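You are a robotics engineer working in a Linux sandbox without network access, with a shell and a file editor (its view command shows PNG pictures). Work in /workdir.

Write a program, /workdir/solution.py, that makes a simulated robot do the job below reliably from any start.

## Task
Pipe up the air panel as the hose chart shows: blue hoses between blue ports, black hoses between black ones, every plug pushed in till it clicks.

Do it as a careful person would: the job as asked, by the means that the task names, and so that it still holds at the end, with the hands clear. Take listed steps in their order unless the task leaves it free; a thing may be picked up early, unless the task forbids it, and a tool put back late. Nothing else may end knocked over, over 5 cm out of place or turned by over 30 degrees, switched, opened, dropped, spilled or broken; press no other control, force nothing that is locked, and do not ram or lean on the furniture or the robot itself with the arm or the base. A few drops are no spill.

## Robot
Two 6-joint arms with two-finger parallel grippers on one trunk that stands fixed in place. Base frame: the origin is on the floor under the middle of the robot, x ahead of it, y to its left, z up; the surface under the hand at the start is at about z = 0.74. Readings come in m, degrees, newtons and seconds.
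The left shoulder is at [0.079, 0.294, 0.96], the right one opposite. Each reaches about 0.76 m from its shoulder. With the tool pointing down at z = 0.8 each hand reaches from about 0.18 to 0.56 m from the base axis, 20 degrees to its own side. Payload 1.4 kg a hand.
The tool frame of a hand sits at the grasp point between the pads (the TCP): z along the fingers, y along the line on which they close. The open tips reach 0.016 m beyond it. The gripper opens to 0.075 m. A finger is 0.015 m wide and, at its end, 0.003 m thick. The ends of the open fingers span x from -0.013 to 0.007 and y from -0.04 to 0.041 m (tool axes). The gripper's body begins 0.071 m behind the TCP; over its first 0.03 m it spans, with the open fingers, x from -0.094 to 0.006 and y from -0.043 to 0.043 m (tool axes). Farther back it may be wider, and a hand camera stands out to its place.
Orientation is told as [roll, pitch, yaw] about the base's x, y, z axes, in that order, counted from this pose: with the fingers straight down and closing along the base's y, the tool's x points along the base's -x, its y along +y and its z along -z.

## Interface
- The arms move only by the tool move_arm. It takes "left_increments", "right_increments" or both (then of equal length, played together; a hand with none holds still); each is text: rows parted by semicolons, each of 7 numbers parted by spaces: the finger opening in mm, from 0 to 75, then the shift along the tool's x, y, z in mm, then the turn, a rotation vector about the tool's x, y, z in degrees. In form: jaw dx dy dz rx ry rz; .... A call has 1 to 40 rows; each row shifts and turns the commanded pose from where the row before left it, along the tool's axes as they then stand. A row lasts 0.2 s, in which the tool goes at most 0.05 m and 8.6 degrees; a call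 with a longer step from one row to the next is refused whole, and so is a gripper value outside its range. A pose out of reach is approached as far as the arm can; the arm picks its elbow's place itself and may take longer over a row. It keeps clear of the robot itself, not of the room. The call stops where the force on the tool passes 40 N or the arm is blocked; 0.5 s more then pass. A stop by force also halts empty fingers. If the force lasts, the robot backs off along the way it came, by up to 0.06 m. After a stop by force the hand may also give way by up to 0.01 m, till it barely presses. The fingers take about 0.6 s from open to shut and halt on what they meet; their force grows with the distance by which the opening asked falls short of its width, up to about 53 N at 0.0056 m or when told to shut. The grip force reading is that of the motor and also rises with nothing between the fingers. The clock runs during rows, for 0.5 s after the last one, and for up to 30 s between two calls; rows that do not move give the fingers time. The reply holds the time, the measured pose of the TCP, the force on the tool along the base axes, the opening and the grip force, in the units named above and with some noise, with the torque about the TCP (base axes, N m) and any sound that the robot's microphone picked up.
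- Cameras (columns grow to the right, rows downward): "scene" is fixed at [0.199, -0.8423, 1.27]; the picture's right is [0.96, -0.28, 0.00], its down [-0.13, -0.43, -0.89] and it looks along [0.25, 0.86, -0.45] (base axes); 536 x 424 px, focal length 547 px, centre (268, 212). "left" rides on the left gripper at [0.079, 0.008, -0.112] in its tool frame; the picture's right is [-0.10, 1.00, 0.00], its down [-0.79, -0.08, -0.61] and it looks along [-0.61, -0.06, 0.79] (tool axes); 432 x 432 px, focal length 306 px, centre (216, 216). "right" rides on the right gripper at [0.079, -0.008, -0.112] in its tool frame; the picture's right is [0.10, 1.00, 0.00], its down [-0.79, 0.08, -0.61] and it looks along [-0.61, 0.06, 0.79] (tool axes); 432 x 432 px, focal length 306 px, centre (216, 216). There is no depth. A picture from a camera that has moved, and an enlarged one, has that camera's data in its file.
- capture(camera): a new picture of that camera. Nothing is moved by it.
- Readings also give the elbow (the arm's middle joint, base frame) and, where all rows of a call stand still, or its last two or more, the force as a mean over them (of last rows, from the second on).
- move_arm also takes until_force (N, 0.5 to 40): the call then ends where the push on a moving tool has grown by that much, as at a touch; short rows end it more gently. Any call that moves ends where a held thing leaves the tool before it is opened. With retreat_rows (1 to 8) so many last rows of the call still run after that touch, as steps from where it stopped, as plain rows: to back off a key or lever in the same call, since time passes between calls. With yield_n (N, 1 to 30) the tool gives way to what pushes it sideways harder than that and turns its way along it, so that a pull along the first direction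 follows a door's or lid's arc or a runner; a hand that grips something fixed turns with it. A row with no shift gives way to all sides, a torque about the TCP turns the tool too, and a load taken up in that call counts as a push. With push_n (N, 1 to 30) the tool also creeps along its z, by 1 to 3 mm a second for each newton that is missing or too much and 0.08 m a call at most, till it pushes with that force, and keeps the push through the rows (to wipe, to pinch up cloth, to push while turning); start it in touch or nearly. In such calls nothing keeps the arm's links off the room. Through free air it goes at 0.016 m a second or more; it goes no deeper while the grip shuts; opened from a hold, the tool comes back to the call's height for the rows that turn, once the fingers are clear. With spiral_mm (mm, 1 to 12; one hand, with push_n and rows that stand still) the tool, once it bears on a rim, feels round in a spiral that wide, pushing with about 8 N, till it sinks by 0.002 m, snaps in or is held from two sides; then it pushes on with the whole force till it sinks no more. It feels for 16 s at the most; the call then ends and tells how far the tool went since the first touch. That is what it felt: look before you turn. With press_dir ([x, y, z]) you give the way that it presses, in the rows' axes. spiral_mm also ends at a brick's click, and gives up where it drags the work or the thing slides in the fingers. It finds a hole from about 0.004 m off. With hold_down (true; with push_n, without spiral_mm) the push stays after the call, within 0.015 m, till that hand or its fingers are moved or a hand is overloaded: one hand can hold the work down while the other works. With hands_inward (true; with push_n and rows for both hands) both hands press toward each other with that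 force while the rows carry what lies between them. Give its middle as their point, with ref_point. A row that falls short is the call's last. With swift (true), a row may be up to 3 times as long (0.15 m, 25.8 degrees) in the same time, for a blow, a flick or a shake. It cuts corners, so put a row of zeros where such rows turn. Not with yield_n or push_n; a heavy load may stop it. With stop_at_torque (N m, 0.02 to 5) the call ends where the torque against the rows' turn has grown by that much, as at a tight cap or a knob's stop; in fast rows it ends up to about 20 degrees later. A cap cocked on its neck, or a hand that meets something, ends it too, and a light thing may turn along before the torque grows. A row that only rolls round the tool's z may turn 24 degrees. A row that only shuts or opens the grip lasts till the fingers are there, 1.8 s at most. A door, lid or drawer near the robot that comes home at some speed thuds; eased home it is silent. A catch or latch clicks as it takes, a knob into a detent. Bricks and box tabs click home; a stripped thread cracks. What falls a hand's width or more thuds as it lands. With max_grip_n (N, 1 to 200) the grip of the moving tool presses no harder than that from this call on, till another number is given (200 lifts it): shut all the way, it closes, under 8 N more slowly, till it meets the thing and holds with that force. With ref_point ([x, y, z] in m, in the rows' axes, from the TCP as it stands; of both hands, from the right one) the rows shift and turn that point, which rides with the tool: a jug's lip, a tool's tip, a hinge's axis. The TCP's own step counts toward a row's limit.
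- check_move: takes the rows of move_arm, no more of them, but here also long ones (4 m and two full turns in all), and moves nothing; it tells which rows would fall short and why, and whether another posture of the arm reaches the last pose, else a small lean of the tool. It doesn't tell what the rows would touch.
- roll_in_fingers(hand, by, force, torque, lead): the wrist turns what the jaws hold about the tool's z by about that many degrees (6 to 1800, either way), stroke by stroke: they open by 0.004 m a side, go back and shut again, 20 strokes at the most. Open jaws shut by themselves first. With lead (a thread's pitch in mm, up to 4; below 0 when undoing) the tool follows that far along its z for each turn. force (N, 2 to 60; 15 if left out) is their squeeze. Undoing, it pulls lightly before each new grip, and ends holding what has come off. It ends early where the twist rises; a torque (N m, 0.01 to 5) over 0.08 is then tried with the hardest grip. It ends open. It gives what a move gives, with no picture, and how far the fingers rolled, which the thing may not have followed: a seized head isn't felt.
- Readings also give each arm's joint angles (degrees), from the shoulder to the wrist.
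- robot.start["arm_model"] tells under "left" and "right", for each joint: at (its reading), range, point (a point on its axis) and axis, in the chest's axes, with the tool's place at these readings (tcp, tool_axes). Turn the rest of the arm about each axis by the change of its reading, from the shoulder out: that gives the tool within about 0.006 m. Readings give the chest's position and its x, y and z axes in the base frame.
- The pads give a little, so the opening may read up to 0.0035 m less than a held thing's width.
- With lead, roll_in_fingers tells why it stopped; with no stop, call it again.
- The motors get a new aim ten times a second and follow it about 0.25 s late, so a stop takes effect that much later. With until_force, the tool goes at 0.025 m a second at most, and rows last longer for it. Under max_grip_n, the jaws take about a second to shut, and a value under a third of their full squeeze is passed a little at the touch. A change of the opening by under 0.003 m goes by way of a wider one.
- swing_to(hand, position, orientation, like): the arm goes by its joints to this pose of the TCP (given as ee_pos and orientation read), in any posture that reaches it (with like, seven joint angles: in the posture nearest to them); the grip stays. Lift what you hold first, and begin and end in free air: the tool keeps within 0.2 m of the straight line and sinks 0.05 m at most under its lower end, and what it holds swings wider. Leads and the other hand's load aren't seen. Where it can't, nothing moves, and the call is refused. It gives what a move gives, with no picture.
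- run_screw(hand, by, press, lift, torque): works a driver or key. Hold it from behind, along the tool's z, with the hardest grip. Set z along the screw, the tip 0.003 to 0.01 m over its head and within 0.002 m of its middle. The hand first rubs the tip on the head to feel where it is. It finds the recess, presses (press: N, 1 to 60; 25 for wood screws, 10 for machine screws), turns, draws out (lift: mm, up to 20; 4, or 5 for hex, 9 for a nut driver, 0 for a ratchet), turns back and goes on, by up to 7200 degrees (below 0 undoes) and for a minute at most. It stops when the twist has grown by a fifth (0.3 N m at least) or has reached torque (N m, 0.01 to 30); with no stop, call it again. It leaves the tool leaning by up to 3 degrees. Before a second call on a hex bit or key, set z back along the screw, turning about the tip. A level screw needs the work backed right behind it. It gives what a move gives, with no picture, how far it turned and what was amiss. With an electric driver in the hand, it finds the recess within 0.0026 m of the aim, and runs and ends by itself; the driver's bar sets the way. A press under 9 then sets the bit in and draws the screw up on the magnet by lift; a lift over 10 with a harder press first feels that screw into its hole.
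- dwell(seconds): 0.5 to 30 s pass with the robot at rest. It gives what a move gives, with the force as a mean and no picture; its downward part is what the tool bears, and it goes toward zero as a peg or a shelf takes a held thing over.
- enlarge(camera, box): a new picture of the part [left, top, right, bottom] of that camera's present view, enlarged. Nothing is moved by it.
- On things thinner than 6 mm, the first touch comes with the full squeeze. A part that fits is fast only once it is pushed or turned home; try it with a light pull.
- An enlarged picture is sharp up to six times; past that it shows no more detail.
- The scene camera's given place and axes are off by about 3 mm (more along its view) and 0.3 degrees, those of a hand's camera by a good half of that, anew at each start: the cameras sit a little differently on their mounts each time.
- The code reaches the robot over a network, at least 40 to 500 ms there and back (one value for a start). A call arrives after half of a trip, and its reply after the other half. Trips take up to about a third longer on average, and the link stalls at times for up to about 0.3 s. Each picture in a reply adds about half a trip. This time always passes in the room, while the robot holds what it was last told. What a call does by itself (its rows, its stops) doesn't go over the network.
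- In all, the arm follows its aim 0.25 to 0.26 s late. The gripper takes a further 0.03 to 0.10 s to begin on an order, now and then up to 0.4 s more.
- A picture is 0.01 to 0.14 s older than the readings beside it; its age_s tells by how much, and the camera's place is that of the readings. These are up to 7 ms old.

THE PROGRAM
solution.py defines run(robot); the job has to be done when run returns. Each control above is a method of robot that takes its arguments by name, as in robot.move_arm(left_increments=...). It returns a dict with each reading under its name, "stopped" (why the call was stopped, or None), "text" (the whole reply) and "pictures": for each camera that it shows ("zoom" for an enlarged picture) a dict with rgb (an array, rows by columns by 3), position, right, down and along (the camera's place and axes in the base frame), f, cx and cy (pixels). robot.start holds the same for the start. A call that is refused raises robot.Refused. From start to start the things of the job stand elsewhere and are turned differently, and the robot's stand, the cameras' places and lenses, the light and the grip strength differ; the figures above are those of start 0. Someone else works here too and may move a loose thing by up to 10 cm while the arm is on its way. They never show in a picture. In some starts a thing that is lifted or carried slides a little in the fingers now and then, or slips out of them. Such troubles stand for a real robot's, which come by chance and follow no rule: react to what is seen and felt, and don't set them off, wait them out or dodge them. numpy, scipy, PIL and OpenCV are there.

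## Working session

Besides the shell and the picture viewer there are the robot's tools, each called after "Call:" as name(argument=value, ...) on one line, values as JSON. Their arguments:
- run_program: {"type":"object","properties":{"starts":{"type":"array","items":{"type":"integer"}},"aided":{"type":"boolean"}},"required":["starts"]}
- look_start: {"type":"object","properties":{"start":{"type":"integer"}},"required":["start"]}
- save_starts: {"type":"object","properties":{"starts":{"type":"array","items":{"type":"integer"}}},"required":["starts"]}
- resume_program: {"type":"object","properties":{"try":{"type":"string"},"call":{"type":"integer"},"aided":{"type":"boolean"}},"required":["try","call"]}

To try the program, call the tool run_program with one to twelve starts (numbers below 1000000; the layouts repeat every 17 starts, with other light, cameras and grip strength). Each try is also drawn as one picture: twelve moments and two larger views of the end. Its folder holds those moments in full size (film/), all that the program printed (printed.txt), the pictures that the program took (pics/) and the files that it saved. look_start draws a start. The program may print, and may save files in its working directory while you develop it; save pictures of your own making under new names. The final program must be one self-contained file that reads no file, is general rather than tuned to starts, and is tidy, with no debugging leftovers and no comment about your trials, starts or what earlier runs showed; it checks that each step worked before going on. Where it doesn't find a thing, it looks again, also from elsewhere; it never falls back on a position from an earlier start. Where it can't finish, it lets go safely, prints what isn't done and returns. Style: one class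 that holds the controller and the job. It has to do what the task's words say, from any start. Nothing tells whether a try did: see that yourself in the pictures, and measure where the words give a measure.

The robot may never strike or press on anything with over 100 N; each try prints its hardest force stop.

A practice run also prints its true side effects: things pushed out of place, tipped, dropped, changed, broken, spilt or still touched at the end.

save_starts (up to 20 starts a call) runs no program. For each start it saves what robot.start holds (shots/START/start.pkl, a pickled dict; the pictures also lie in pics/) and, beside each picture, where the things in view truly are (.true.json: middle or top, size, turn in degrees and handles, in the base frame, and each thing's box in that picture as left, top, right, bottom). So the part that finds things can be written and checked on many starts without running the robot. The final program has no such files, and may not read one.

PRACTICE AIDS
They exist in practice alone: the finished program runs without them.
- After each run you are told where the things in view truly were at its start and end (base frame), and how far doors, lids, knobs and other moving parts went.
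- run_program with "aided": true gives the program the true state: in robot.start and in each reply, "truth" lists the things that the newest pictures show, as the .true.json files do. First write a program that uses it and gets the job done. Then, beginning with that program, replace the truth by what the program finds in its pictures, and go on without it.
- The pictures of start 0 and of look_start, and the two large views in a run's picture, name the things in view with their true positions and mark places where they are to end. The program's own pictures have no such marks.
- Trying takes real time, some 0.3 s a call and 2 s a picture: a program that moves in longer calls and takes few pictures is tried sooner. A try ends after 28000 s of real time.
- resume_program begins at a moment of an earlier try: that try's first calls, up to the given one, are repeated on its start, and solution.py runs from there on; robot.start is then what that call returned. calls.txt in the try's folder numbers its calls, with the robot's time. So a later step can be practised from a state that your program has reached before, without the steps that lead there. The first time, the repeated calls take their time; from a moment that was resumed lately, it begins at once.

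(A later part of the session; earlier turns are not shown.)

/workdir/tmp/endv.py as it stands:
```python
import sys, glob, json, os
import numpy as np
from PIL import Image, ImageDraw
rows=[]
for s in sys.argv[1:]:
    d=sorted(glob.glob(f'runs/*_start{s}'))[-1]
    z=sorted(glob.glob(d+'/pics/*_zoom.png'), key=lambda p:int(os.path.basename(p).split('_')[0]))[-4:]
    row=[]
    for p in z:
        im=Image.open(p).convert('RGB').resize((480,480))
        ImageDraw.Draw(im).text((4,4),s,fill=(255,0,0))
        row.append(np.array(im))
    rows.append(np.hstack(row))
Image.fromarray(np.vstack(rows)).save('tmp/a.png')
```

View /workdir/tmp/b.png

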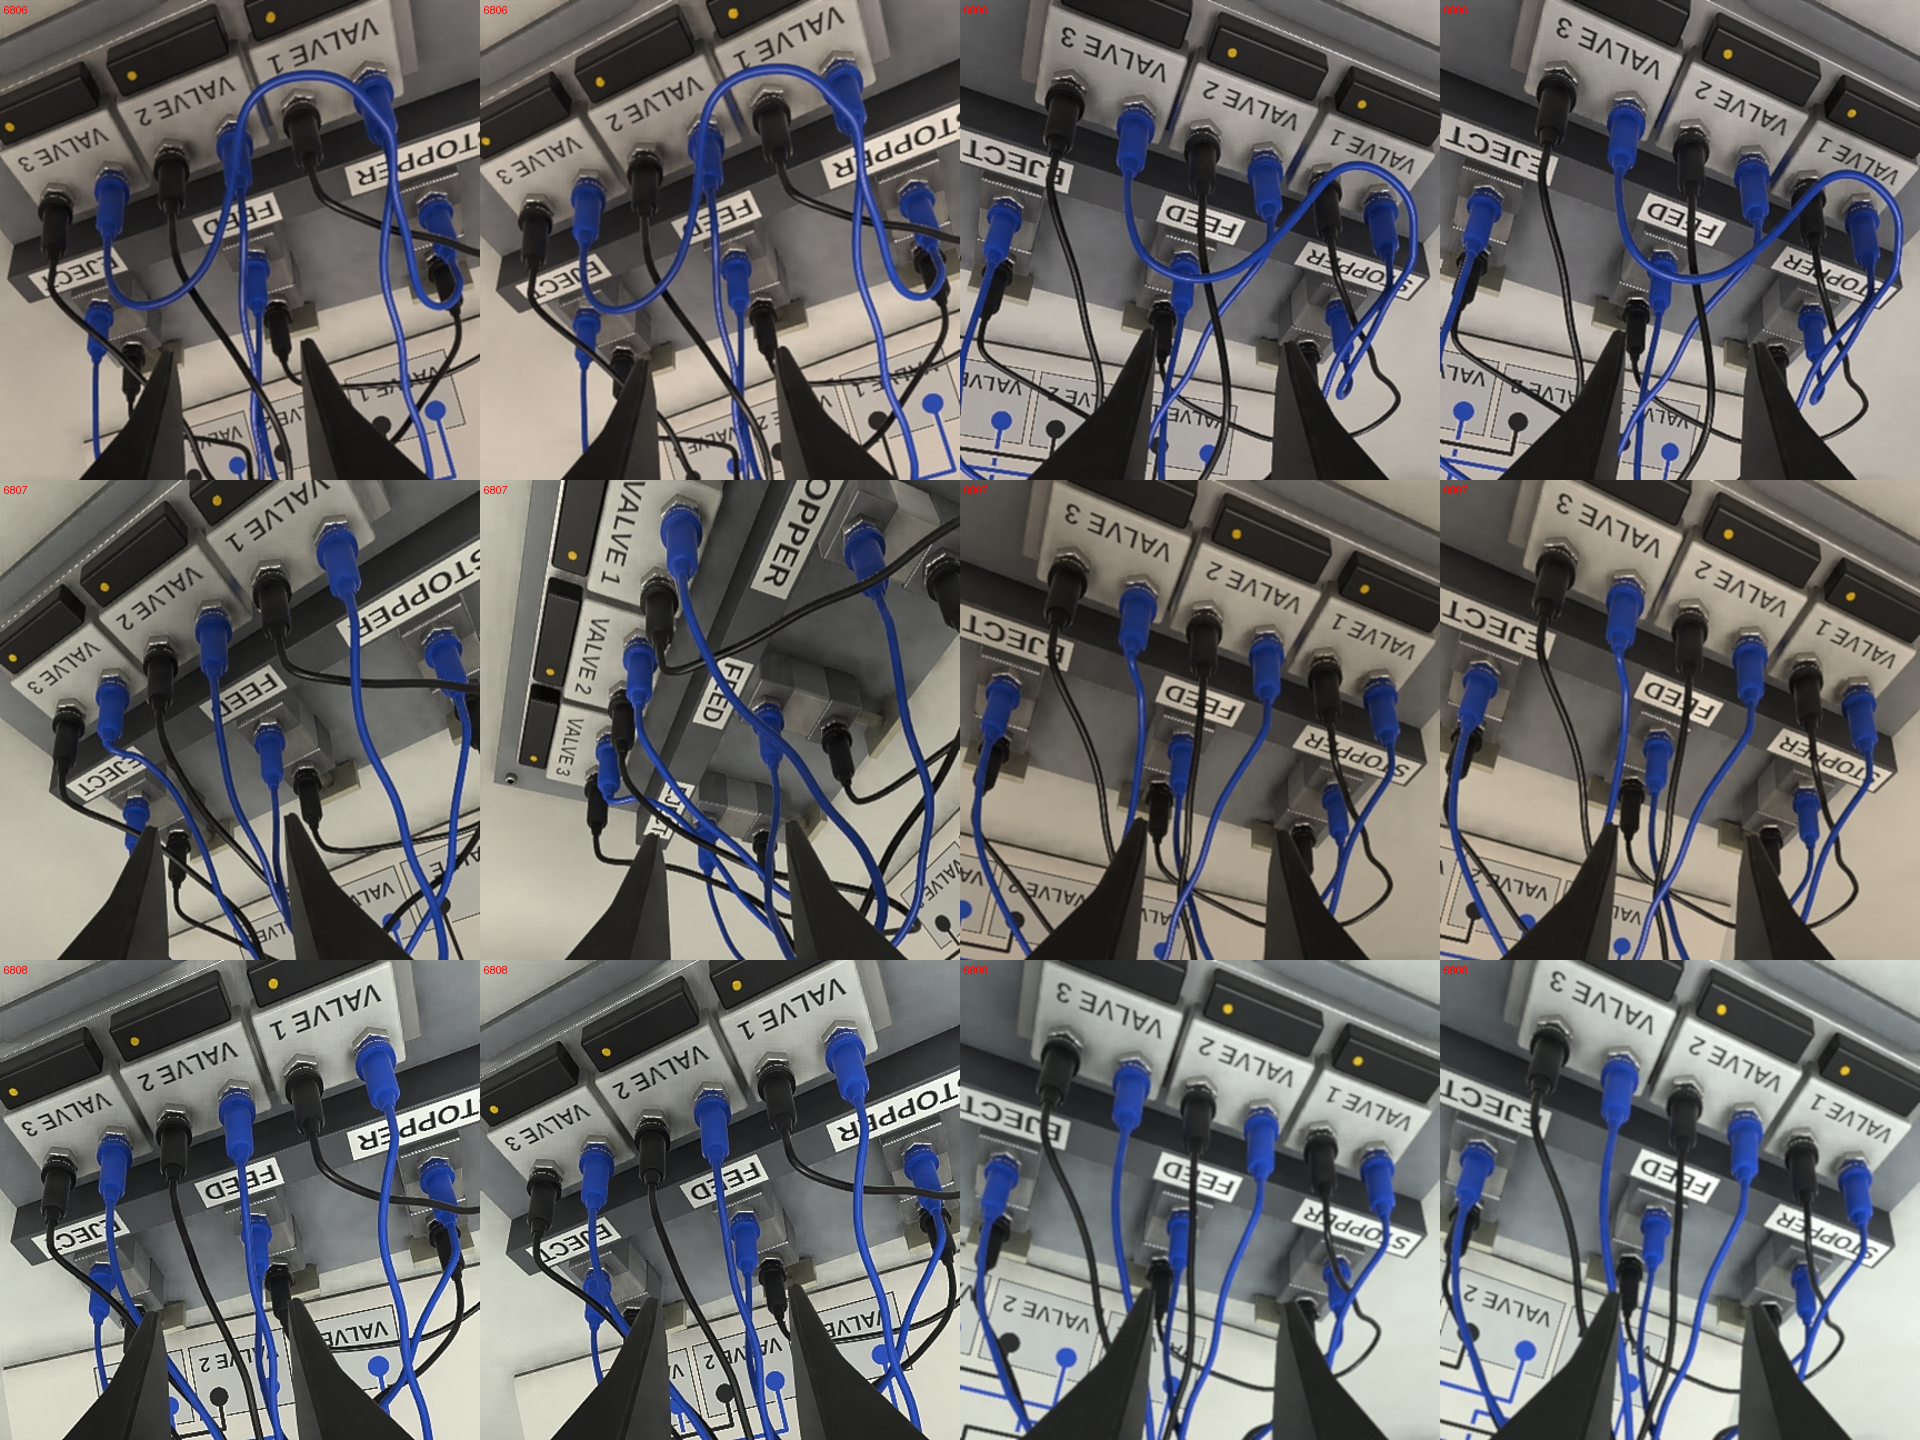

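View /workdir/tmp/a.png

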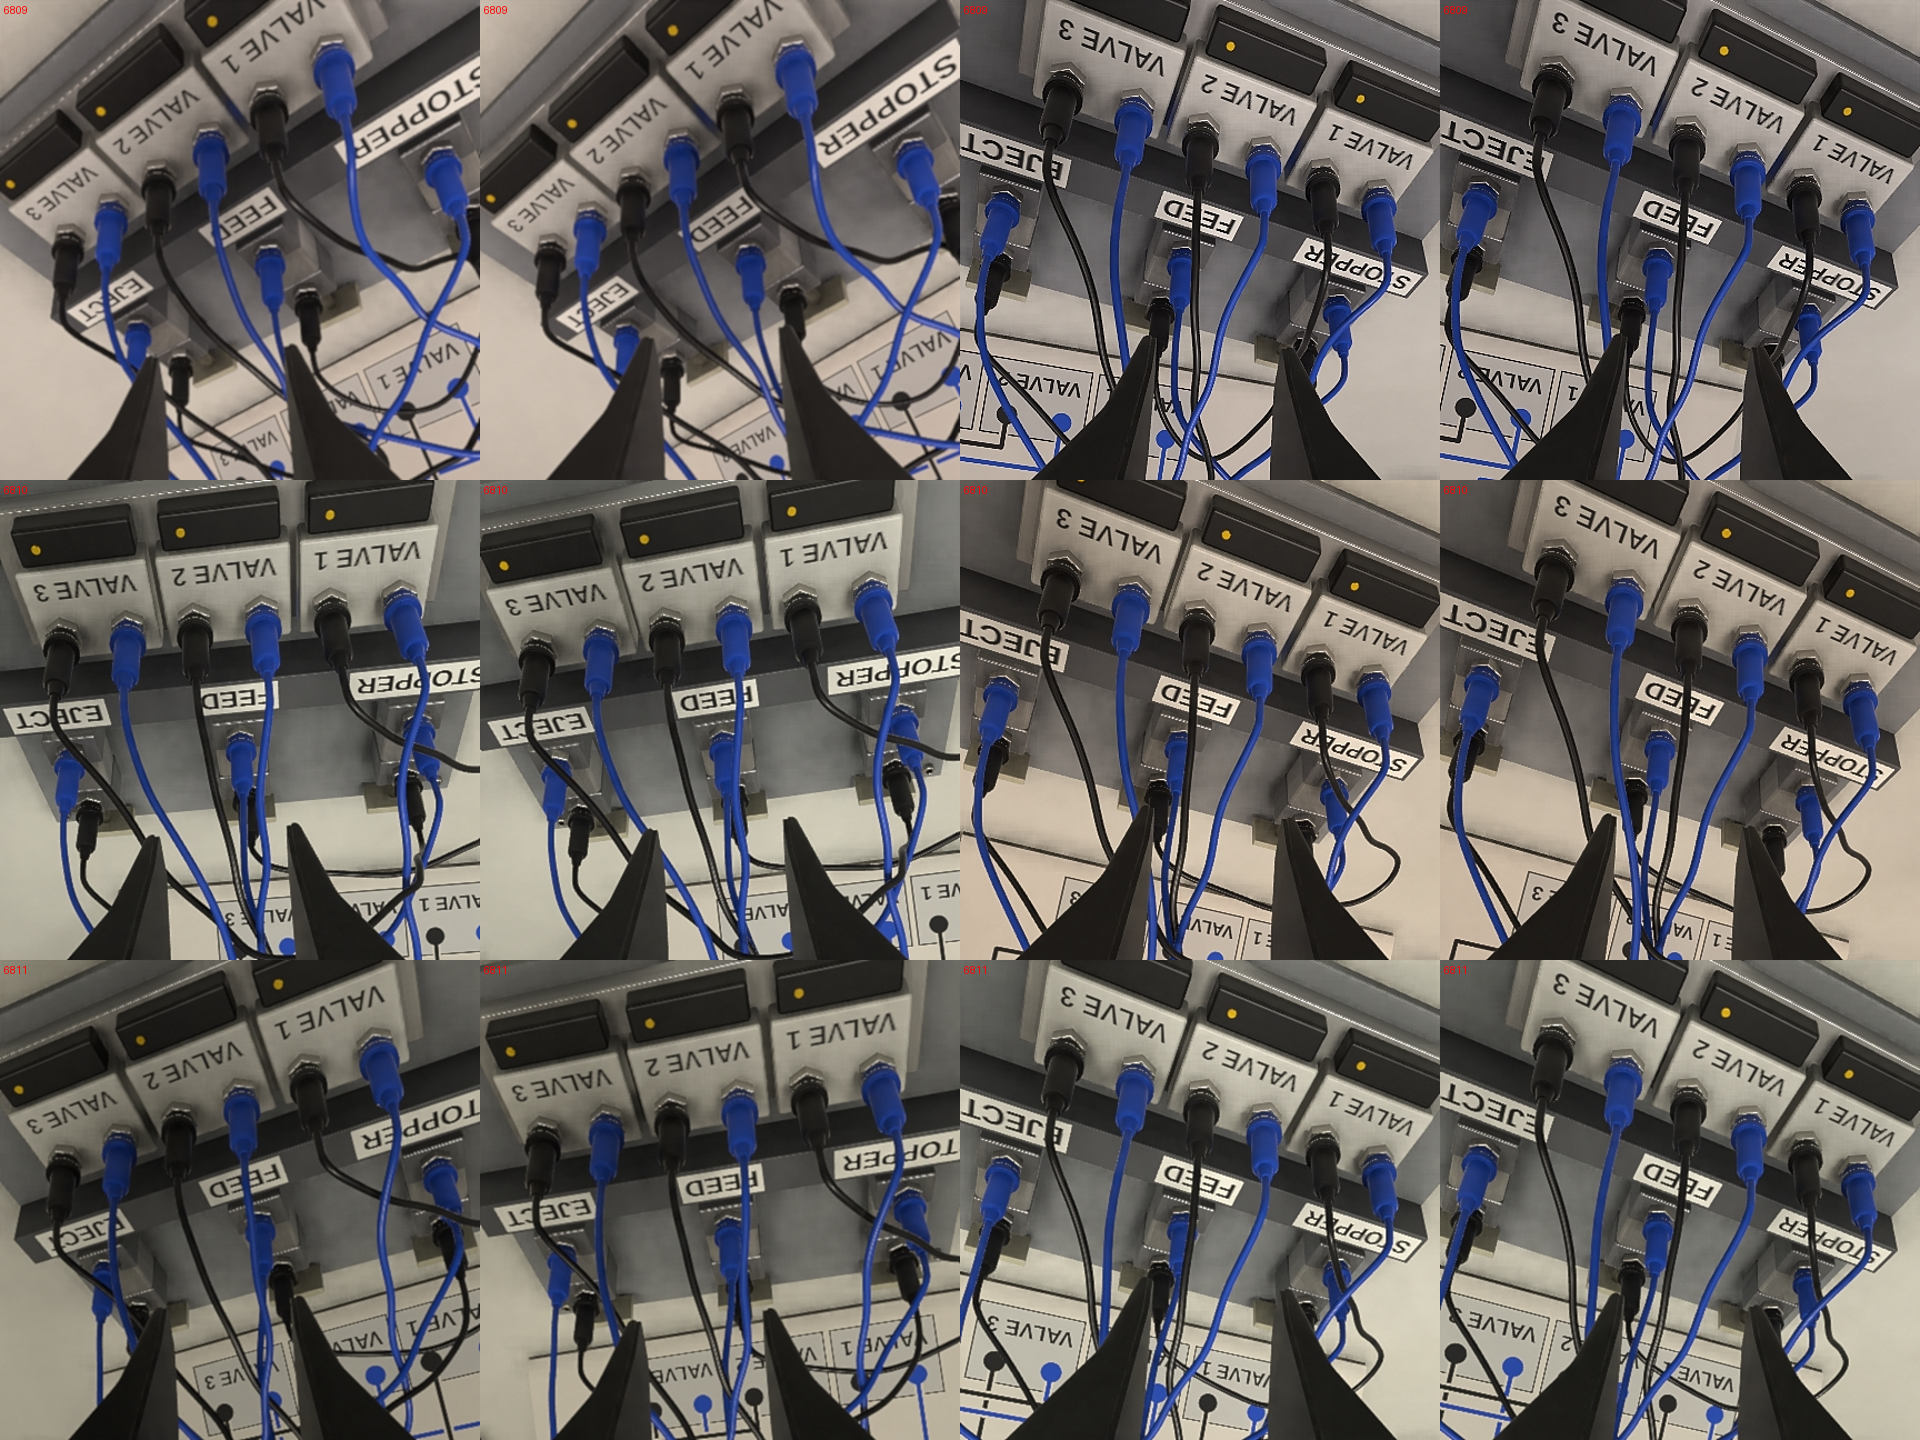

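```bash
cd /workdir && sed -n '484,543p' runs/049_start6807/calls.txt | awk '{printf "%s:%s:%s ", $1,$2,substr($4,1,3)}'; echo; python3 - <<'EOF'
import glob, os, numpy as np
from PIL import Image, ImageDraw
d='/workdir/runs/049_start6807'
z=sorted(glob.glob(d+'/pics/*.png'), key=lambda p:int(os.path.basename(p).split('_')[0]))
print([os.path.basename(p)[:-4] for p in z[-40:]])
z=[p for p in z if 'zoom' not in p][-18:]
t=[]
for p in z:
    im=Image.open(p).convert('RGB').resize((320,320)); ImageDraw.Draw(im).text((4,4),os.path.basename(p),fill=(255,0,0)); t.append(np.array(im))
while len(t)%6: t.append(np.zeros_like(t[0]))
Image.fromarray(np.vstack([np.hstack(t[i:i+6]) for i in range(0,len(t),6)])).save('/workdir/tmp/c.png')
EOF
```

```text
484:836.2:dwe 485:836.3:enl 486:841.0:mov 487:841.1:enl 488:843.2:mov 489:844.2:mov 490:844.2:enl 491:846.1:mov 492:846.2:enl 493:855.7:mov 494:857.1:mov 495:857.2:enl 496:857.5:enl 497:860.6:mov 498:860.7:enl 499:862.3:mov 500:863.3:mov 501:863.4:enl 502:864.7:mov 503:865.7:mov 504:865.8:enl 505:867.7:mov 506:869.7:mov 507:871.3:mov 508:872.9:mov 509:874.9:mov 510:876.3:mov 511:878.9:mov 512:882.3:mov 513:885.7:mov 514:885.8:enl 515:887.4:mov 516:888.4:mov 517:889.4:mov 518:889.5:enl 519:890.8:mov 520:891.8:mov 521:891.9:enl 522:893.1:mov 523:894.1:mov 524:894.2:enl 525:896.1:mov 526:897.9:mov 527:899.3:mov 528:900.7:mov 529:902.3:mov 530:904.9:mov 531:907.5:mov 532:910.5:mov 533:913.8:mov 534:917.3:mov 535:917.4:enl 536:920.2:mov 537:920.3:enl 538:923.6:mov 539:926.4:mov 540:926.5:enl 541:927.9:mov 542:928.0:enl 543:930.9:mov 
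['425_zoom', '429_zoom', '440_zoom', '443_zoom', '445_zoom', '448_zoom', '459_left', '461_zoom', '462_zoom', '464_left', '466_zoom', '470_zoom', '479_zoom', '486_zoom', '488_zoom', '492_zoom', '494_zoom', '496_zoom', '497_zoom', '500_zoom', '502_zoom', '505_zoom', '531_zoom', '535_zoom', '537_zoom', '540_zoom', '542_zoom', '546_zoom', '547_zoom', '549_zoom', '552_zoom', '555_zoom', '565_zoom', '569_zoom', '572_zoom', '575_zoom', '587_zoom', '589_zoom', '592_zoom', '594_zoom']
```

Call:
run_program(starts=[6812,6813,6814,6815,6816])

```text
start 6812: the program ran to its end; ended at 1042 s after 621 calls; force stops 0; side effects: none; picture: runs/050_start6812/film.png
truly, at the start (base frame, m): blue air hose middle [0.432, 0.272, 0.743]; blue hose plug middle [0.368, 0.182, 0.746], turned 153.0 degrees; blue hose plug middle [0.405, 0.165, 0.746], turned 155.0 degrees; black air hose middle [0.353, -0.301, 0.744]; black hose plug middle [0.315, -0.198, 0.746], turned 11.0 degrees; black hose plug middle [0.354, -0.191, 0.746], turned -171.0 degrees; blue air hose middle [0.521, 0.294, 0.745]; blue hose plug middle [0.453, 0.209, 0.746], turned -26.0 degrees; blue hose plug middle [0.499, 0.181, 0.747], turned -41.0 degrees; black air hose middle [0.396, -0.373, 0.743]; black hose plug middle [0.363, -0.267, 0.746], turned 8.0 degrees; black hose plug middle [0.403, -0.262, 0.746], turned 11.0 degrees; blue air hose middle [0.528, 0.265, 0.743]; blue hose plug middle [0.551, 0.157, 0.746], turned 26.0 degrees; blue hose plug middle [0.588, 0.172, 0.746], turned 19.0 degrees; black air hose middle [0.597, -0.404, 0.743]
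truly, at the end (base frame, m): blue air hose middle [0.457, -0.053, 0.832]; blue hose plug middle [0.53, -0.07, 0.807], turned -178.0 degrees; blue hose plug middle [0.449, 0.015, 0.807], turned 130.0 degrees; black air hose middle [0.543, -0.094, 0.89]; black hose plug middle [0.575, -0.175, 0.807], turned 42.0 degrees; black hose plug middle [0.45, -0.087, 0.807], turned 28.0 degrees; blue air hose middle [0.518, -0.1, 0.902]; blue hose plug middle [0.45, -0.053, 0.807], turned 173.0 degrees; blue hose plug middle [0.53, -0.175, 0.807], turned 179.0 degrees; black air hose middle [0.524, -0.061, 0.896]; black hose plug middle [0.45, -0.155, 0.807], turned 37.0 degrees; black hose plug middle [0.574, 0.035, 0.808], turned 1.0 degrees; blue air hose middle [0.505, -0.063, 0.9]; blue hose plug middle [0.53, 0.035, 0.807], turned 129.0 degrees; blue hose plug middle [0.45, -0.121, 0.807], turned 137.0 degrees; black air hose middle [0.538, 0.022, 0.841]
FEED black: the plug doesn't click into VALVE 1 black
FEED blue: the left hand holds no plug (opening 0.1 mm)
EJECT blue: a move was stopped in row 9 (left hand): the held thing left the tool; the commanded pose is now the measured one
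EJECT blue: the left hand holds no plug (opening 0.0 mm)
All twelve plugs have clicked in.

start 6813: the program ran to its end; ended at 1015 s after 521 calls; force stops 0; side effects: none; picture: runs/050_start6813/film.png
truly, at the start (base frame, m): blue air hose middle [0.335, 0.18, 0.743]; blue hose plug middle [0.285, 0.081, 0.746], turned 159.0 degrees; blue hose plug middle [0.324, 0.07, 0.746], turned 162.0 degrees; black air hose middle [0.332, -0.472, 0.743]; black hose plug middle [0.316, -0.361, 0.746], turned 2.0 degrees; black hose plug middle [0.355, -0.366, 0.746], turned 3.0 degrees; blue air hose middle [0.431, 0.168, 0.743]; black air hose middle [0.416, -0.491, 0.743]; black hose plug middle [0.407, -0.381, 0.746], turned 15.0 degrees; black hose plug middle [0.443, -0.384, 0.746], turned -6.0 degrees; blue air hose middle [0.509, 0.184, 0.743]; blue hose plug middle [0.495, 0.074, 0.746], turned 179.0 degrees; blue hose plug middle [0.535, 0.076, 0.746], turned -179.0 degrees; black air hose middle [0.476, -0.488, 0.743]; black hose plug middle [0.487, -0.378, 0.746], turned -11.0 degrees; black hose plug middle [0.517, -0.385, 0.746], turned 162.0 degrees
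truly, at the end (base frame, m): blue air hose middle [0.463, -0.121, 0.904]; blue hose plug middle [0.4, -0.085, 0.807], turned 128.0 degrees; blue hose plug middle [0.48, -0.17, 0.807], turned 156.0 degrees; black air hose middle [0.48, -0.163, 0.895]; black hose plug middle [0.4, -0.255, 0.807], turned 37.0 degrees; black hose plug middle [0.525, -0.065, 0.807], turned 20.0 degrees; blue air hose middle [0.474, -0.201, 0.9]; blue hose plug middle [0.4, -0.153, 0.808], turned 164.0 degrees; blue hose plug middle [0.48, -0.275, 0.807], turned -164.0 degrees; black air hose middle [0.484, -0.09, 0.856]; black hose plug middle [0.525, -0.17, 0.807], turned 39.0 degrees; black hose plug middle [0.4, -0.119, 0.807], turned 27.0 degrees; blue air hose middle [0.408, -0.128, 0.853]; blue hose plug middle [0.4, -0.221, 0.807], turned 152.0 degrees; blue hose plug middle [0.48, -0.065, 0.807], turned 136.0 degrees; black air hose middle [0.497, -0.194, 0.887]
FEED black: the hanging plug was lost from sight
FEED black: the hanging plug was lost from sight
All twelve plugs have clicked in.

start 6814: the program ran to its end; ended at 808 s after 484 calls; force stops 0; side effects: none; picture: runs/050_start6814/film.png
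truly, at the start (base frame, m): blue air hose middle [0.374, 0.236, 0.743]; blue hose plug middle [0.311, 0.146, 0.746], turned 151.0 degrees; blue hose plug middle [0.347, 0.129, 0.746], turned 153.0 degrees; black air hose middle [0.308, -0.44, 0.743]; black hose plug middle [0.264, -0.338, 0.746], turned 14.0 degrees; black hose plug middle [0.303, -0.329, 0.746], turned 16.0 degrees; blue air hose middle [0.465, 0.227, 0.743]; blue hose plug middle [0.429, 0.122, 0.746], turned 167.0 degrees; blue hose plug middle [0.469, 0.116, 0.746], turned 170.0 degrees; black air hose middle [0.449, -0.441, 0.743]; black hose plug middle [0.409, -0.338, 0.746], turned 12.0 degrees; black hose plug middle [0.448, -0.331, 0.746], turned 14.0 degrees; blue air hose middle [0.52, 0.2, 0.743]; blue hose plug middle [0.5, 0.091, 0.746], turned 177.0 degrees; blue hose plug middle [0.54, 0.091, 0.746], turned 178.0 degrees; black air hose middle [0.596, -0.431, 0.743]
truly, at the end (base frame, m): blue air hose middle [0.483, -0.071, 0.889]; blue hose plug middle [0.4, -0.035, 0.807], turned 125.0 degrees; blue hose plug middle [0.48, -0.12, 0.807], turned 160.0 degrees; black air hose middle [0.491, -0.149, 0.895]; black hose plug middle [0.525, -0.225, 0.807], turned 47.0 degrees; black hose plug middle [0.4, -0.137, 0.807], turned 42.0 degrees; blue air hose middle [0.47, -0.148, 0.901]; blue hose plug middle [0.4, -0.103, 0.807], turned -177.0 degrees; blue hose plug middle [0.48, -0.225, 0.807], turned -174.0 degrees; black air hose middle [0.493, -0.032, 0.842]; black hose plug middle [0.525, -0.119, 0.808], turned 48.0 degrees; black hose plug middle [0.4, -0.069, 0.807], turned 2.0 degrees; blue air hose middle [0.459, -0.101, 0.905]; blue hose plug middle [0.48, -0.015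, 0.807], turned 131.0 degrees; blue hose plug middle [0.4, -0.171, 0.807], turned 167.0 degrees; black air hose middle [0.474, -0.104, 0.897]
All twelve plugs have clicked in.

start 6815: the program ran to its end; ended at 921 s after 510 calls; force stops 0; side effects: none; picture: runs/050_start6815/film.png
truly, at the start (base frame, m): blue air hose middle [0.395, 0.343, 0.744]; blue hose plug middle [0.331, 0.255, 0.746], turned -24.0 degrees; blue hose plug middle [0.365, 0.235, 0.746], turned -23.0 degrees; black air hose middle [0.323, -0.284, 0.743]; black hose plug middle [0.341, -0.175, 0.746], turned -18.0 degrees; black hose plug middle [0.379, -0.189, 0.746], turned -16.0 degrees; blue air hose middle [0.43, 0.388, 0.744]; blue hose plug middle [0.446, 0.277, 0.747], turned -119.0 degrees; blue hose plug middle [0.478, 0.292, 0.746], turned 14.0 degrees; black air hose middle [0.503, -0.334, 0.743]; black hose plug middle [0.465, -0.23, 0.746], turned 11.0 degrees; black hose plug middle [0.505, -0.224, 0.746], turned 13.0 degrees; blue air hose middle [0.621, 0.348, 0.743]; blue hose plug middle [0.563, 0.253, 0.746], turned 154.0 degrees; blue hose plug middle [0.601, 0.239, 0.746], turned 157.0 degrees; black air hose middle [0.614, -0.301, 0.743]
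truly, at the end (base frame, m): blue air hose middle [0.536, 0.082, 0.885]; blue hose plug middle [0.45, 0.115, 0.807], turned 148.0 degrees; blue hose plug middle [0.53, 0.03, 0.807], turned 160.0 degrees; black air hose middle [0.527, 0.046, 0.895]; black hose plug middle [0.45, -0.055, 0.807], turned 49.0 degrees; black hose plug middle [0.575, 0.135, 0.807], turned 4.0 degrees; blue air hose middle [0.511, 0.046, 0.904]; blue hose plug middle [0.53, 0.135, 0.807], turned 122.0 degrees; blue hose plug middle [0.45, -0.021, 0.808], turned 167.0 degrees; black air hose middle [0.544, 0.116, 0.844]; black hose plug middle [0.575, 0.031, 0.807], turned 53.0 degrees; black hose plug middle [0.45, 0.081, 0.807], turned 0.0 degrees; blue air hose middle [0.522, -0.01, 0.901]; blue hose plug middle [0.449, 0.047, 0.808], turned -176.0 degrees; blue hose plug middle [0.53, -0.075, 0.807], turned 157.0 degrees; black air hose middle [0.544, 0.004, 0.891]
All twelve plugs have clicked in.

start 6816: the program ran to its end; ended at 957 s after 559 calls; force stops 0; side effects: none; picture: runs/050_start6816/film.png
truly, at the start (base frame, m): blue air hose middle [0.223, 0.271, 0.743]; blue hose plug middle [0.252, 0.164, 0.746], turned -159.0 degrees; blue hose plug middle [0.288, 0.182, 0.746], turned -157.0 degrees; black air hose middle [0.29, -0.417, 0.743]; black hose plug middle [0.271, -0.308, 0.746], turned 1.0 degrees; black hose plug middle [0.311, -0.308, 0.746], turned 3.0 degrees; blue air hose middle [0.343, 0.266, 0.743]; blue hose plug middle [0.369, 0.158, 0.746], turned -161.0 degrees; blue hose plug middle [0.406, 0.174, 0.746], turned -158.0 degrees; black air hose middle [0.361, -0.419, 0.743]; black hose plug middle [0.347, -0.309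, 0.746], turned 5.0 degrees; black hose plug middle [0.387, -0.311, 0.746], turned -3.0 degrees; blue air hose middle [0.482, 0.258, 0.743]; blue hose plug middle [0.482, 0.147, 0.746], turned -174.0 degrees; blue hose plug middle [0.522, 0.154, 0.746], turned -172.0 degrees; black air hose middle [0.432, -0.396, 0.743]
truly, at the end (base frame, m): blue air hose middle [0.357, -0.029, 0.855]; blue hose plug middle [0.35, -0.121, 0.807], turned 155.0 degrees; blue hose plug middle [0.43, 0.035, 0.807], turned 131.0 degrees; black air hose middle [0.442, -0.1, 0.896]; black hose plug middle [0.475, -0.175, 0.807], turned 47.0 degrees; black hose plug middle [0.35, -0.087, 0.807], turned 47.0 degrees; blue air hose middle [0.416, -0.107, 0.903]; blue hose plug middle [0.35, -0.053, 0.807], turned 158.0 degrees; blue hose plug middle [0.43, -0.175, 0.807], turned 156.0 degrees; black air hose middle [0.439, 0.022, 0.85]; black hose plug middle [0.475, -0.069, 0.808], turned 44.0 degrees; black hose plug middle [0.35, -0.019, 0.807], turned 64.0 degrees; blue air hose middle [0.415, -0.024, 0.903]; blue hose plug middle [0.35, 0.015, 0.808], turned 126.0 degrees; blue hose plug middle [0.43, -0.07, 0.807], turned 144.0 degrees; black air hose middle [0.422, -0.053, 0.896]
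FEED black: the plug doesn't click into VALVE 1 black
FEED black: the plug doesn't click into VALVE 1 black
EJECT black: the plug doesn't click into VALVE 2 black
All twelve plugs have clicked in.
```

```bash
cd /workdir && cmp solution.py dev/job.py && cmp solution.py runs/050_start6816/solution.py && cmp solution.py runs/048_start6800/solution.py && echo same; python3 tmp/endv.py 6812 6813 6814 && cp tmp/a.png tmp/b.png && python3 tmp/endv.py 6815 6816
python3 - <<'EOF'
import numpy as np
from PIL import Image, ImageDraw
d='/workdir/runs/049_start6807/pics/'
t=[]
for n in '497 500 502 505 531 535 537 540 542 546 547 549 552 555 565 569 572 575'.split():
    im=Image.open(d+n+'_zoom.png').convert('RGB').resize((300,300)); ImageDraw.Draw(im).text((4,4),n,fill=(255,0,0)); t.append(np.array(im))
Image.fromarray(np.vstack([np.hstack(t[i:i+6]) for i in range(0,18,6)])).save('/workdir/tmp/c.png')
EOF
sed -n '476,484p' runs/049_start6807/calls.txt; grep -n -E "open\(|truth|pickle|import os|imwrite|\.save|TODO|debug|start [0-9]" solution.py; grep -n "^class \|^def " solution.py; grep -n "print(" solution.py
```

```text
same
476 810.0 s move_arm
477 815.2 s move_arm
478 819.4 s move_arm
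479 826.6 s move_arm
480 829.2 s dwell
481 829.3 s enlarge
482 832.6 s move_arm
483 833.6 s move_arm
484 836.2 s dwell
80:class Setback(Exception):
84:def unit(v):
89:def turn(vector):
93:def turn_of(matrix):
97:def apply(matrices, vectors):
101:def angle(a, b):
105:def heading(v):
109:def level(degrees):
114:def count_near(point, others, distance=0.015):
118:def grid(*ranges):
122:def tool_axes(yaw, lean, bank=0.0):
128:def chart_axes(yaw):
133:def project(view, points):
138:def rays(view, pixels):
143:def on_plane(view, pixels, point, normal=UP):
148:def inside(view, pixels, border=0):
152:def past_fingers(view, pixels):
156:def shifted(view, twist):
160:def sample(image, pixels):
167:def tint(rgb, colour):
181:def brass_spots(view):
190:class AirPanelJob:
1568:def run(robot):
1513:                print(f"{name}: {setback}")
1565:        print("Not piped up: " + ", ".join(missing) if missing else "All twelve plugs have clicked in.")
```

View /workdir/tmp/b.png

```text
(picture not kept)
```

View /workdir/tmp/a.png

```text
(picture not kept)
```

View /workdir/tmp/c.png

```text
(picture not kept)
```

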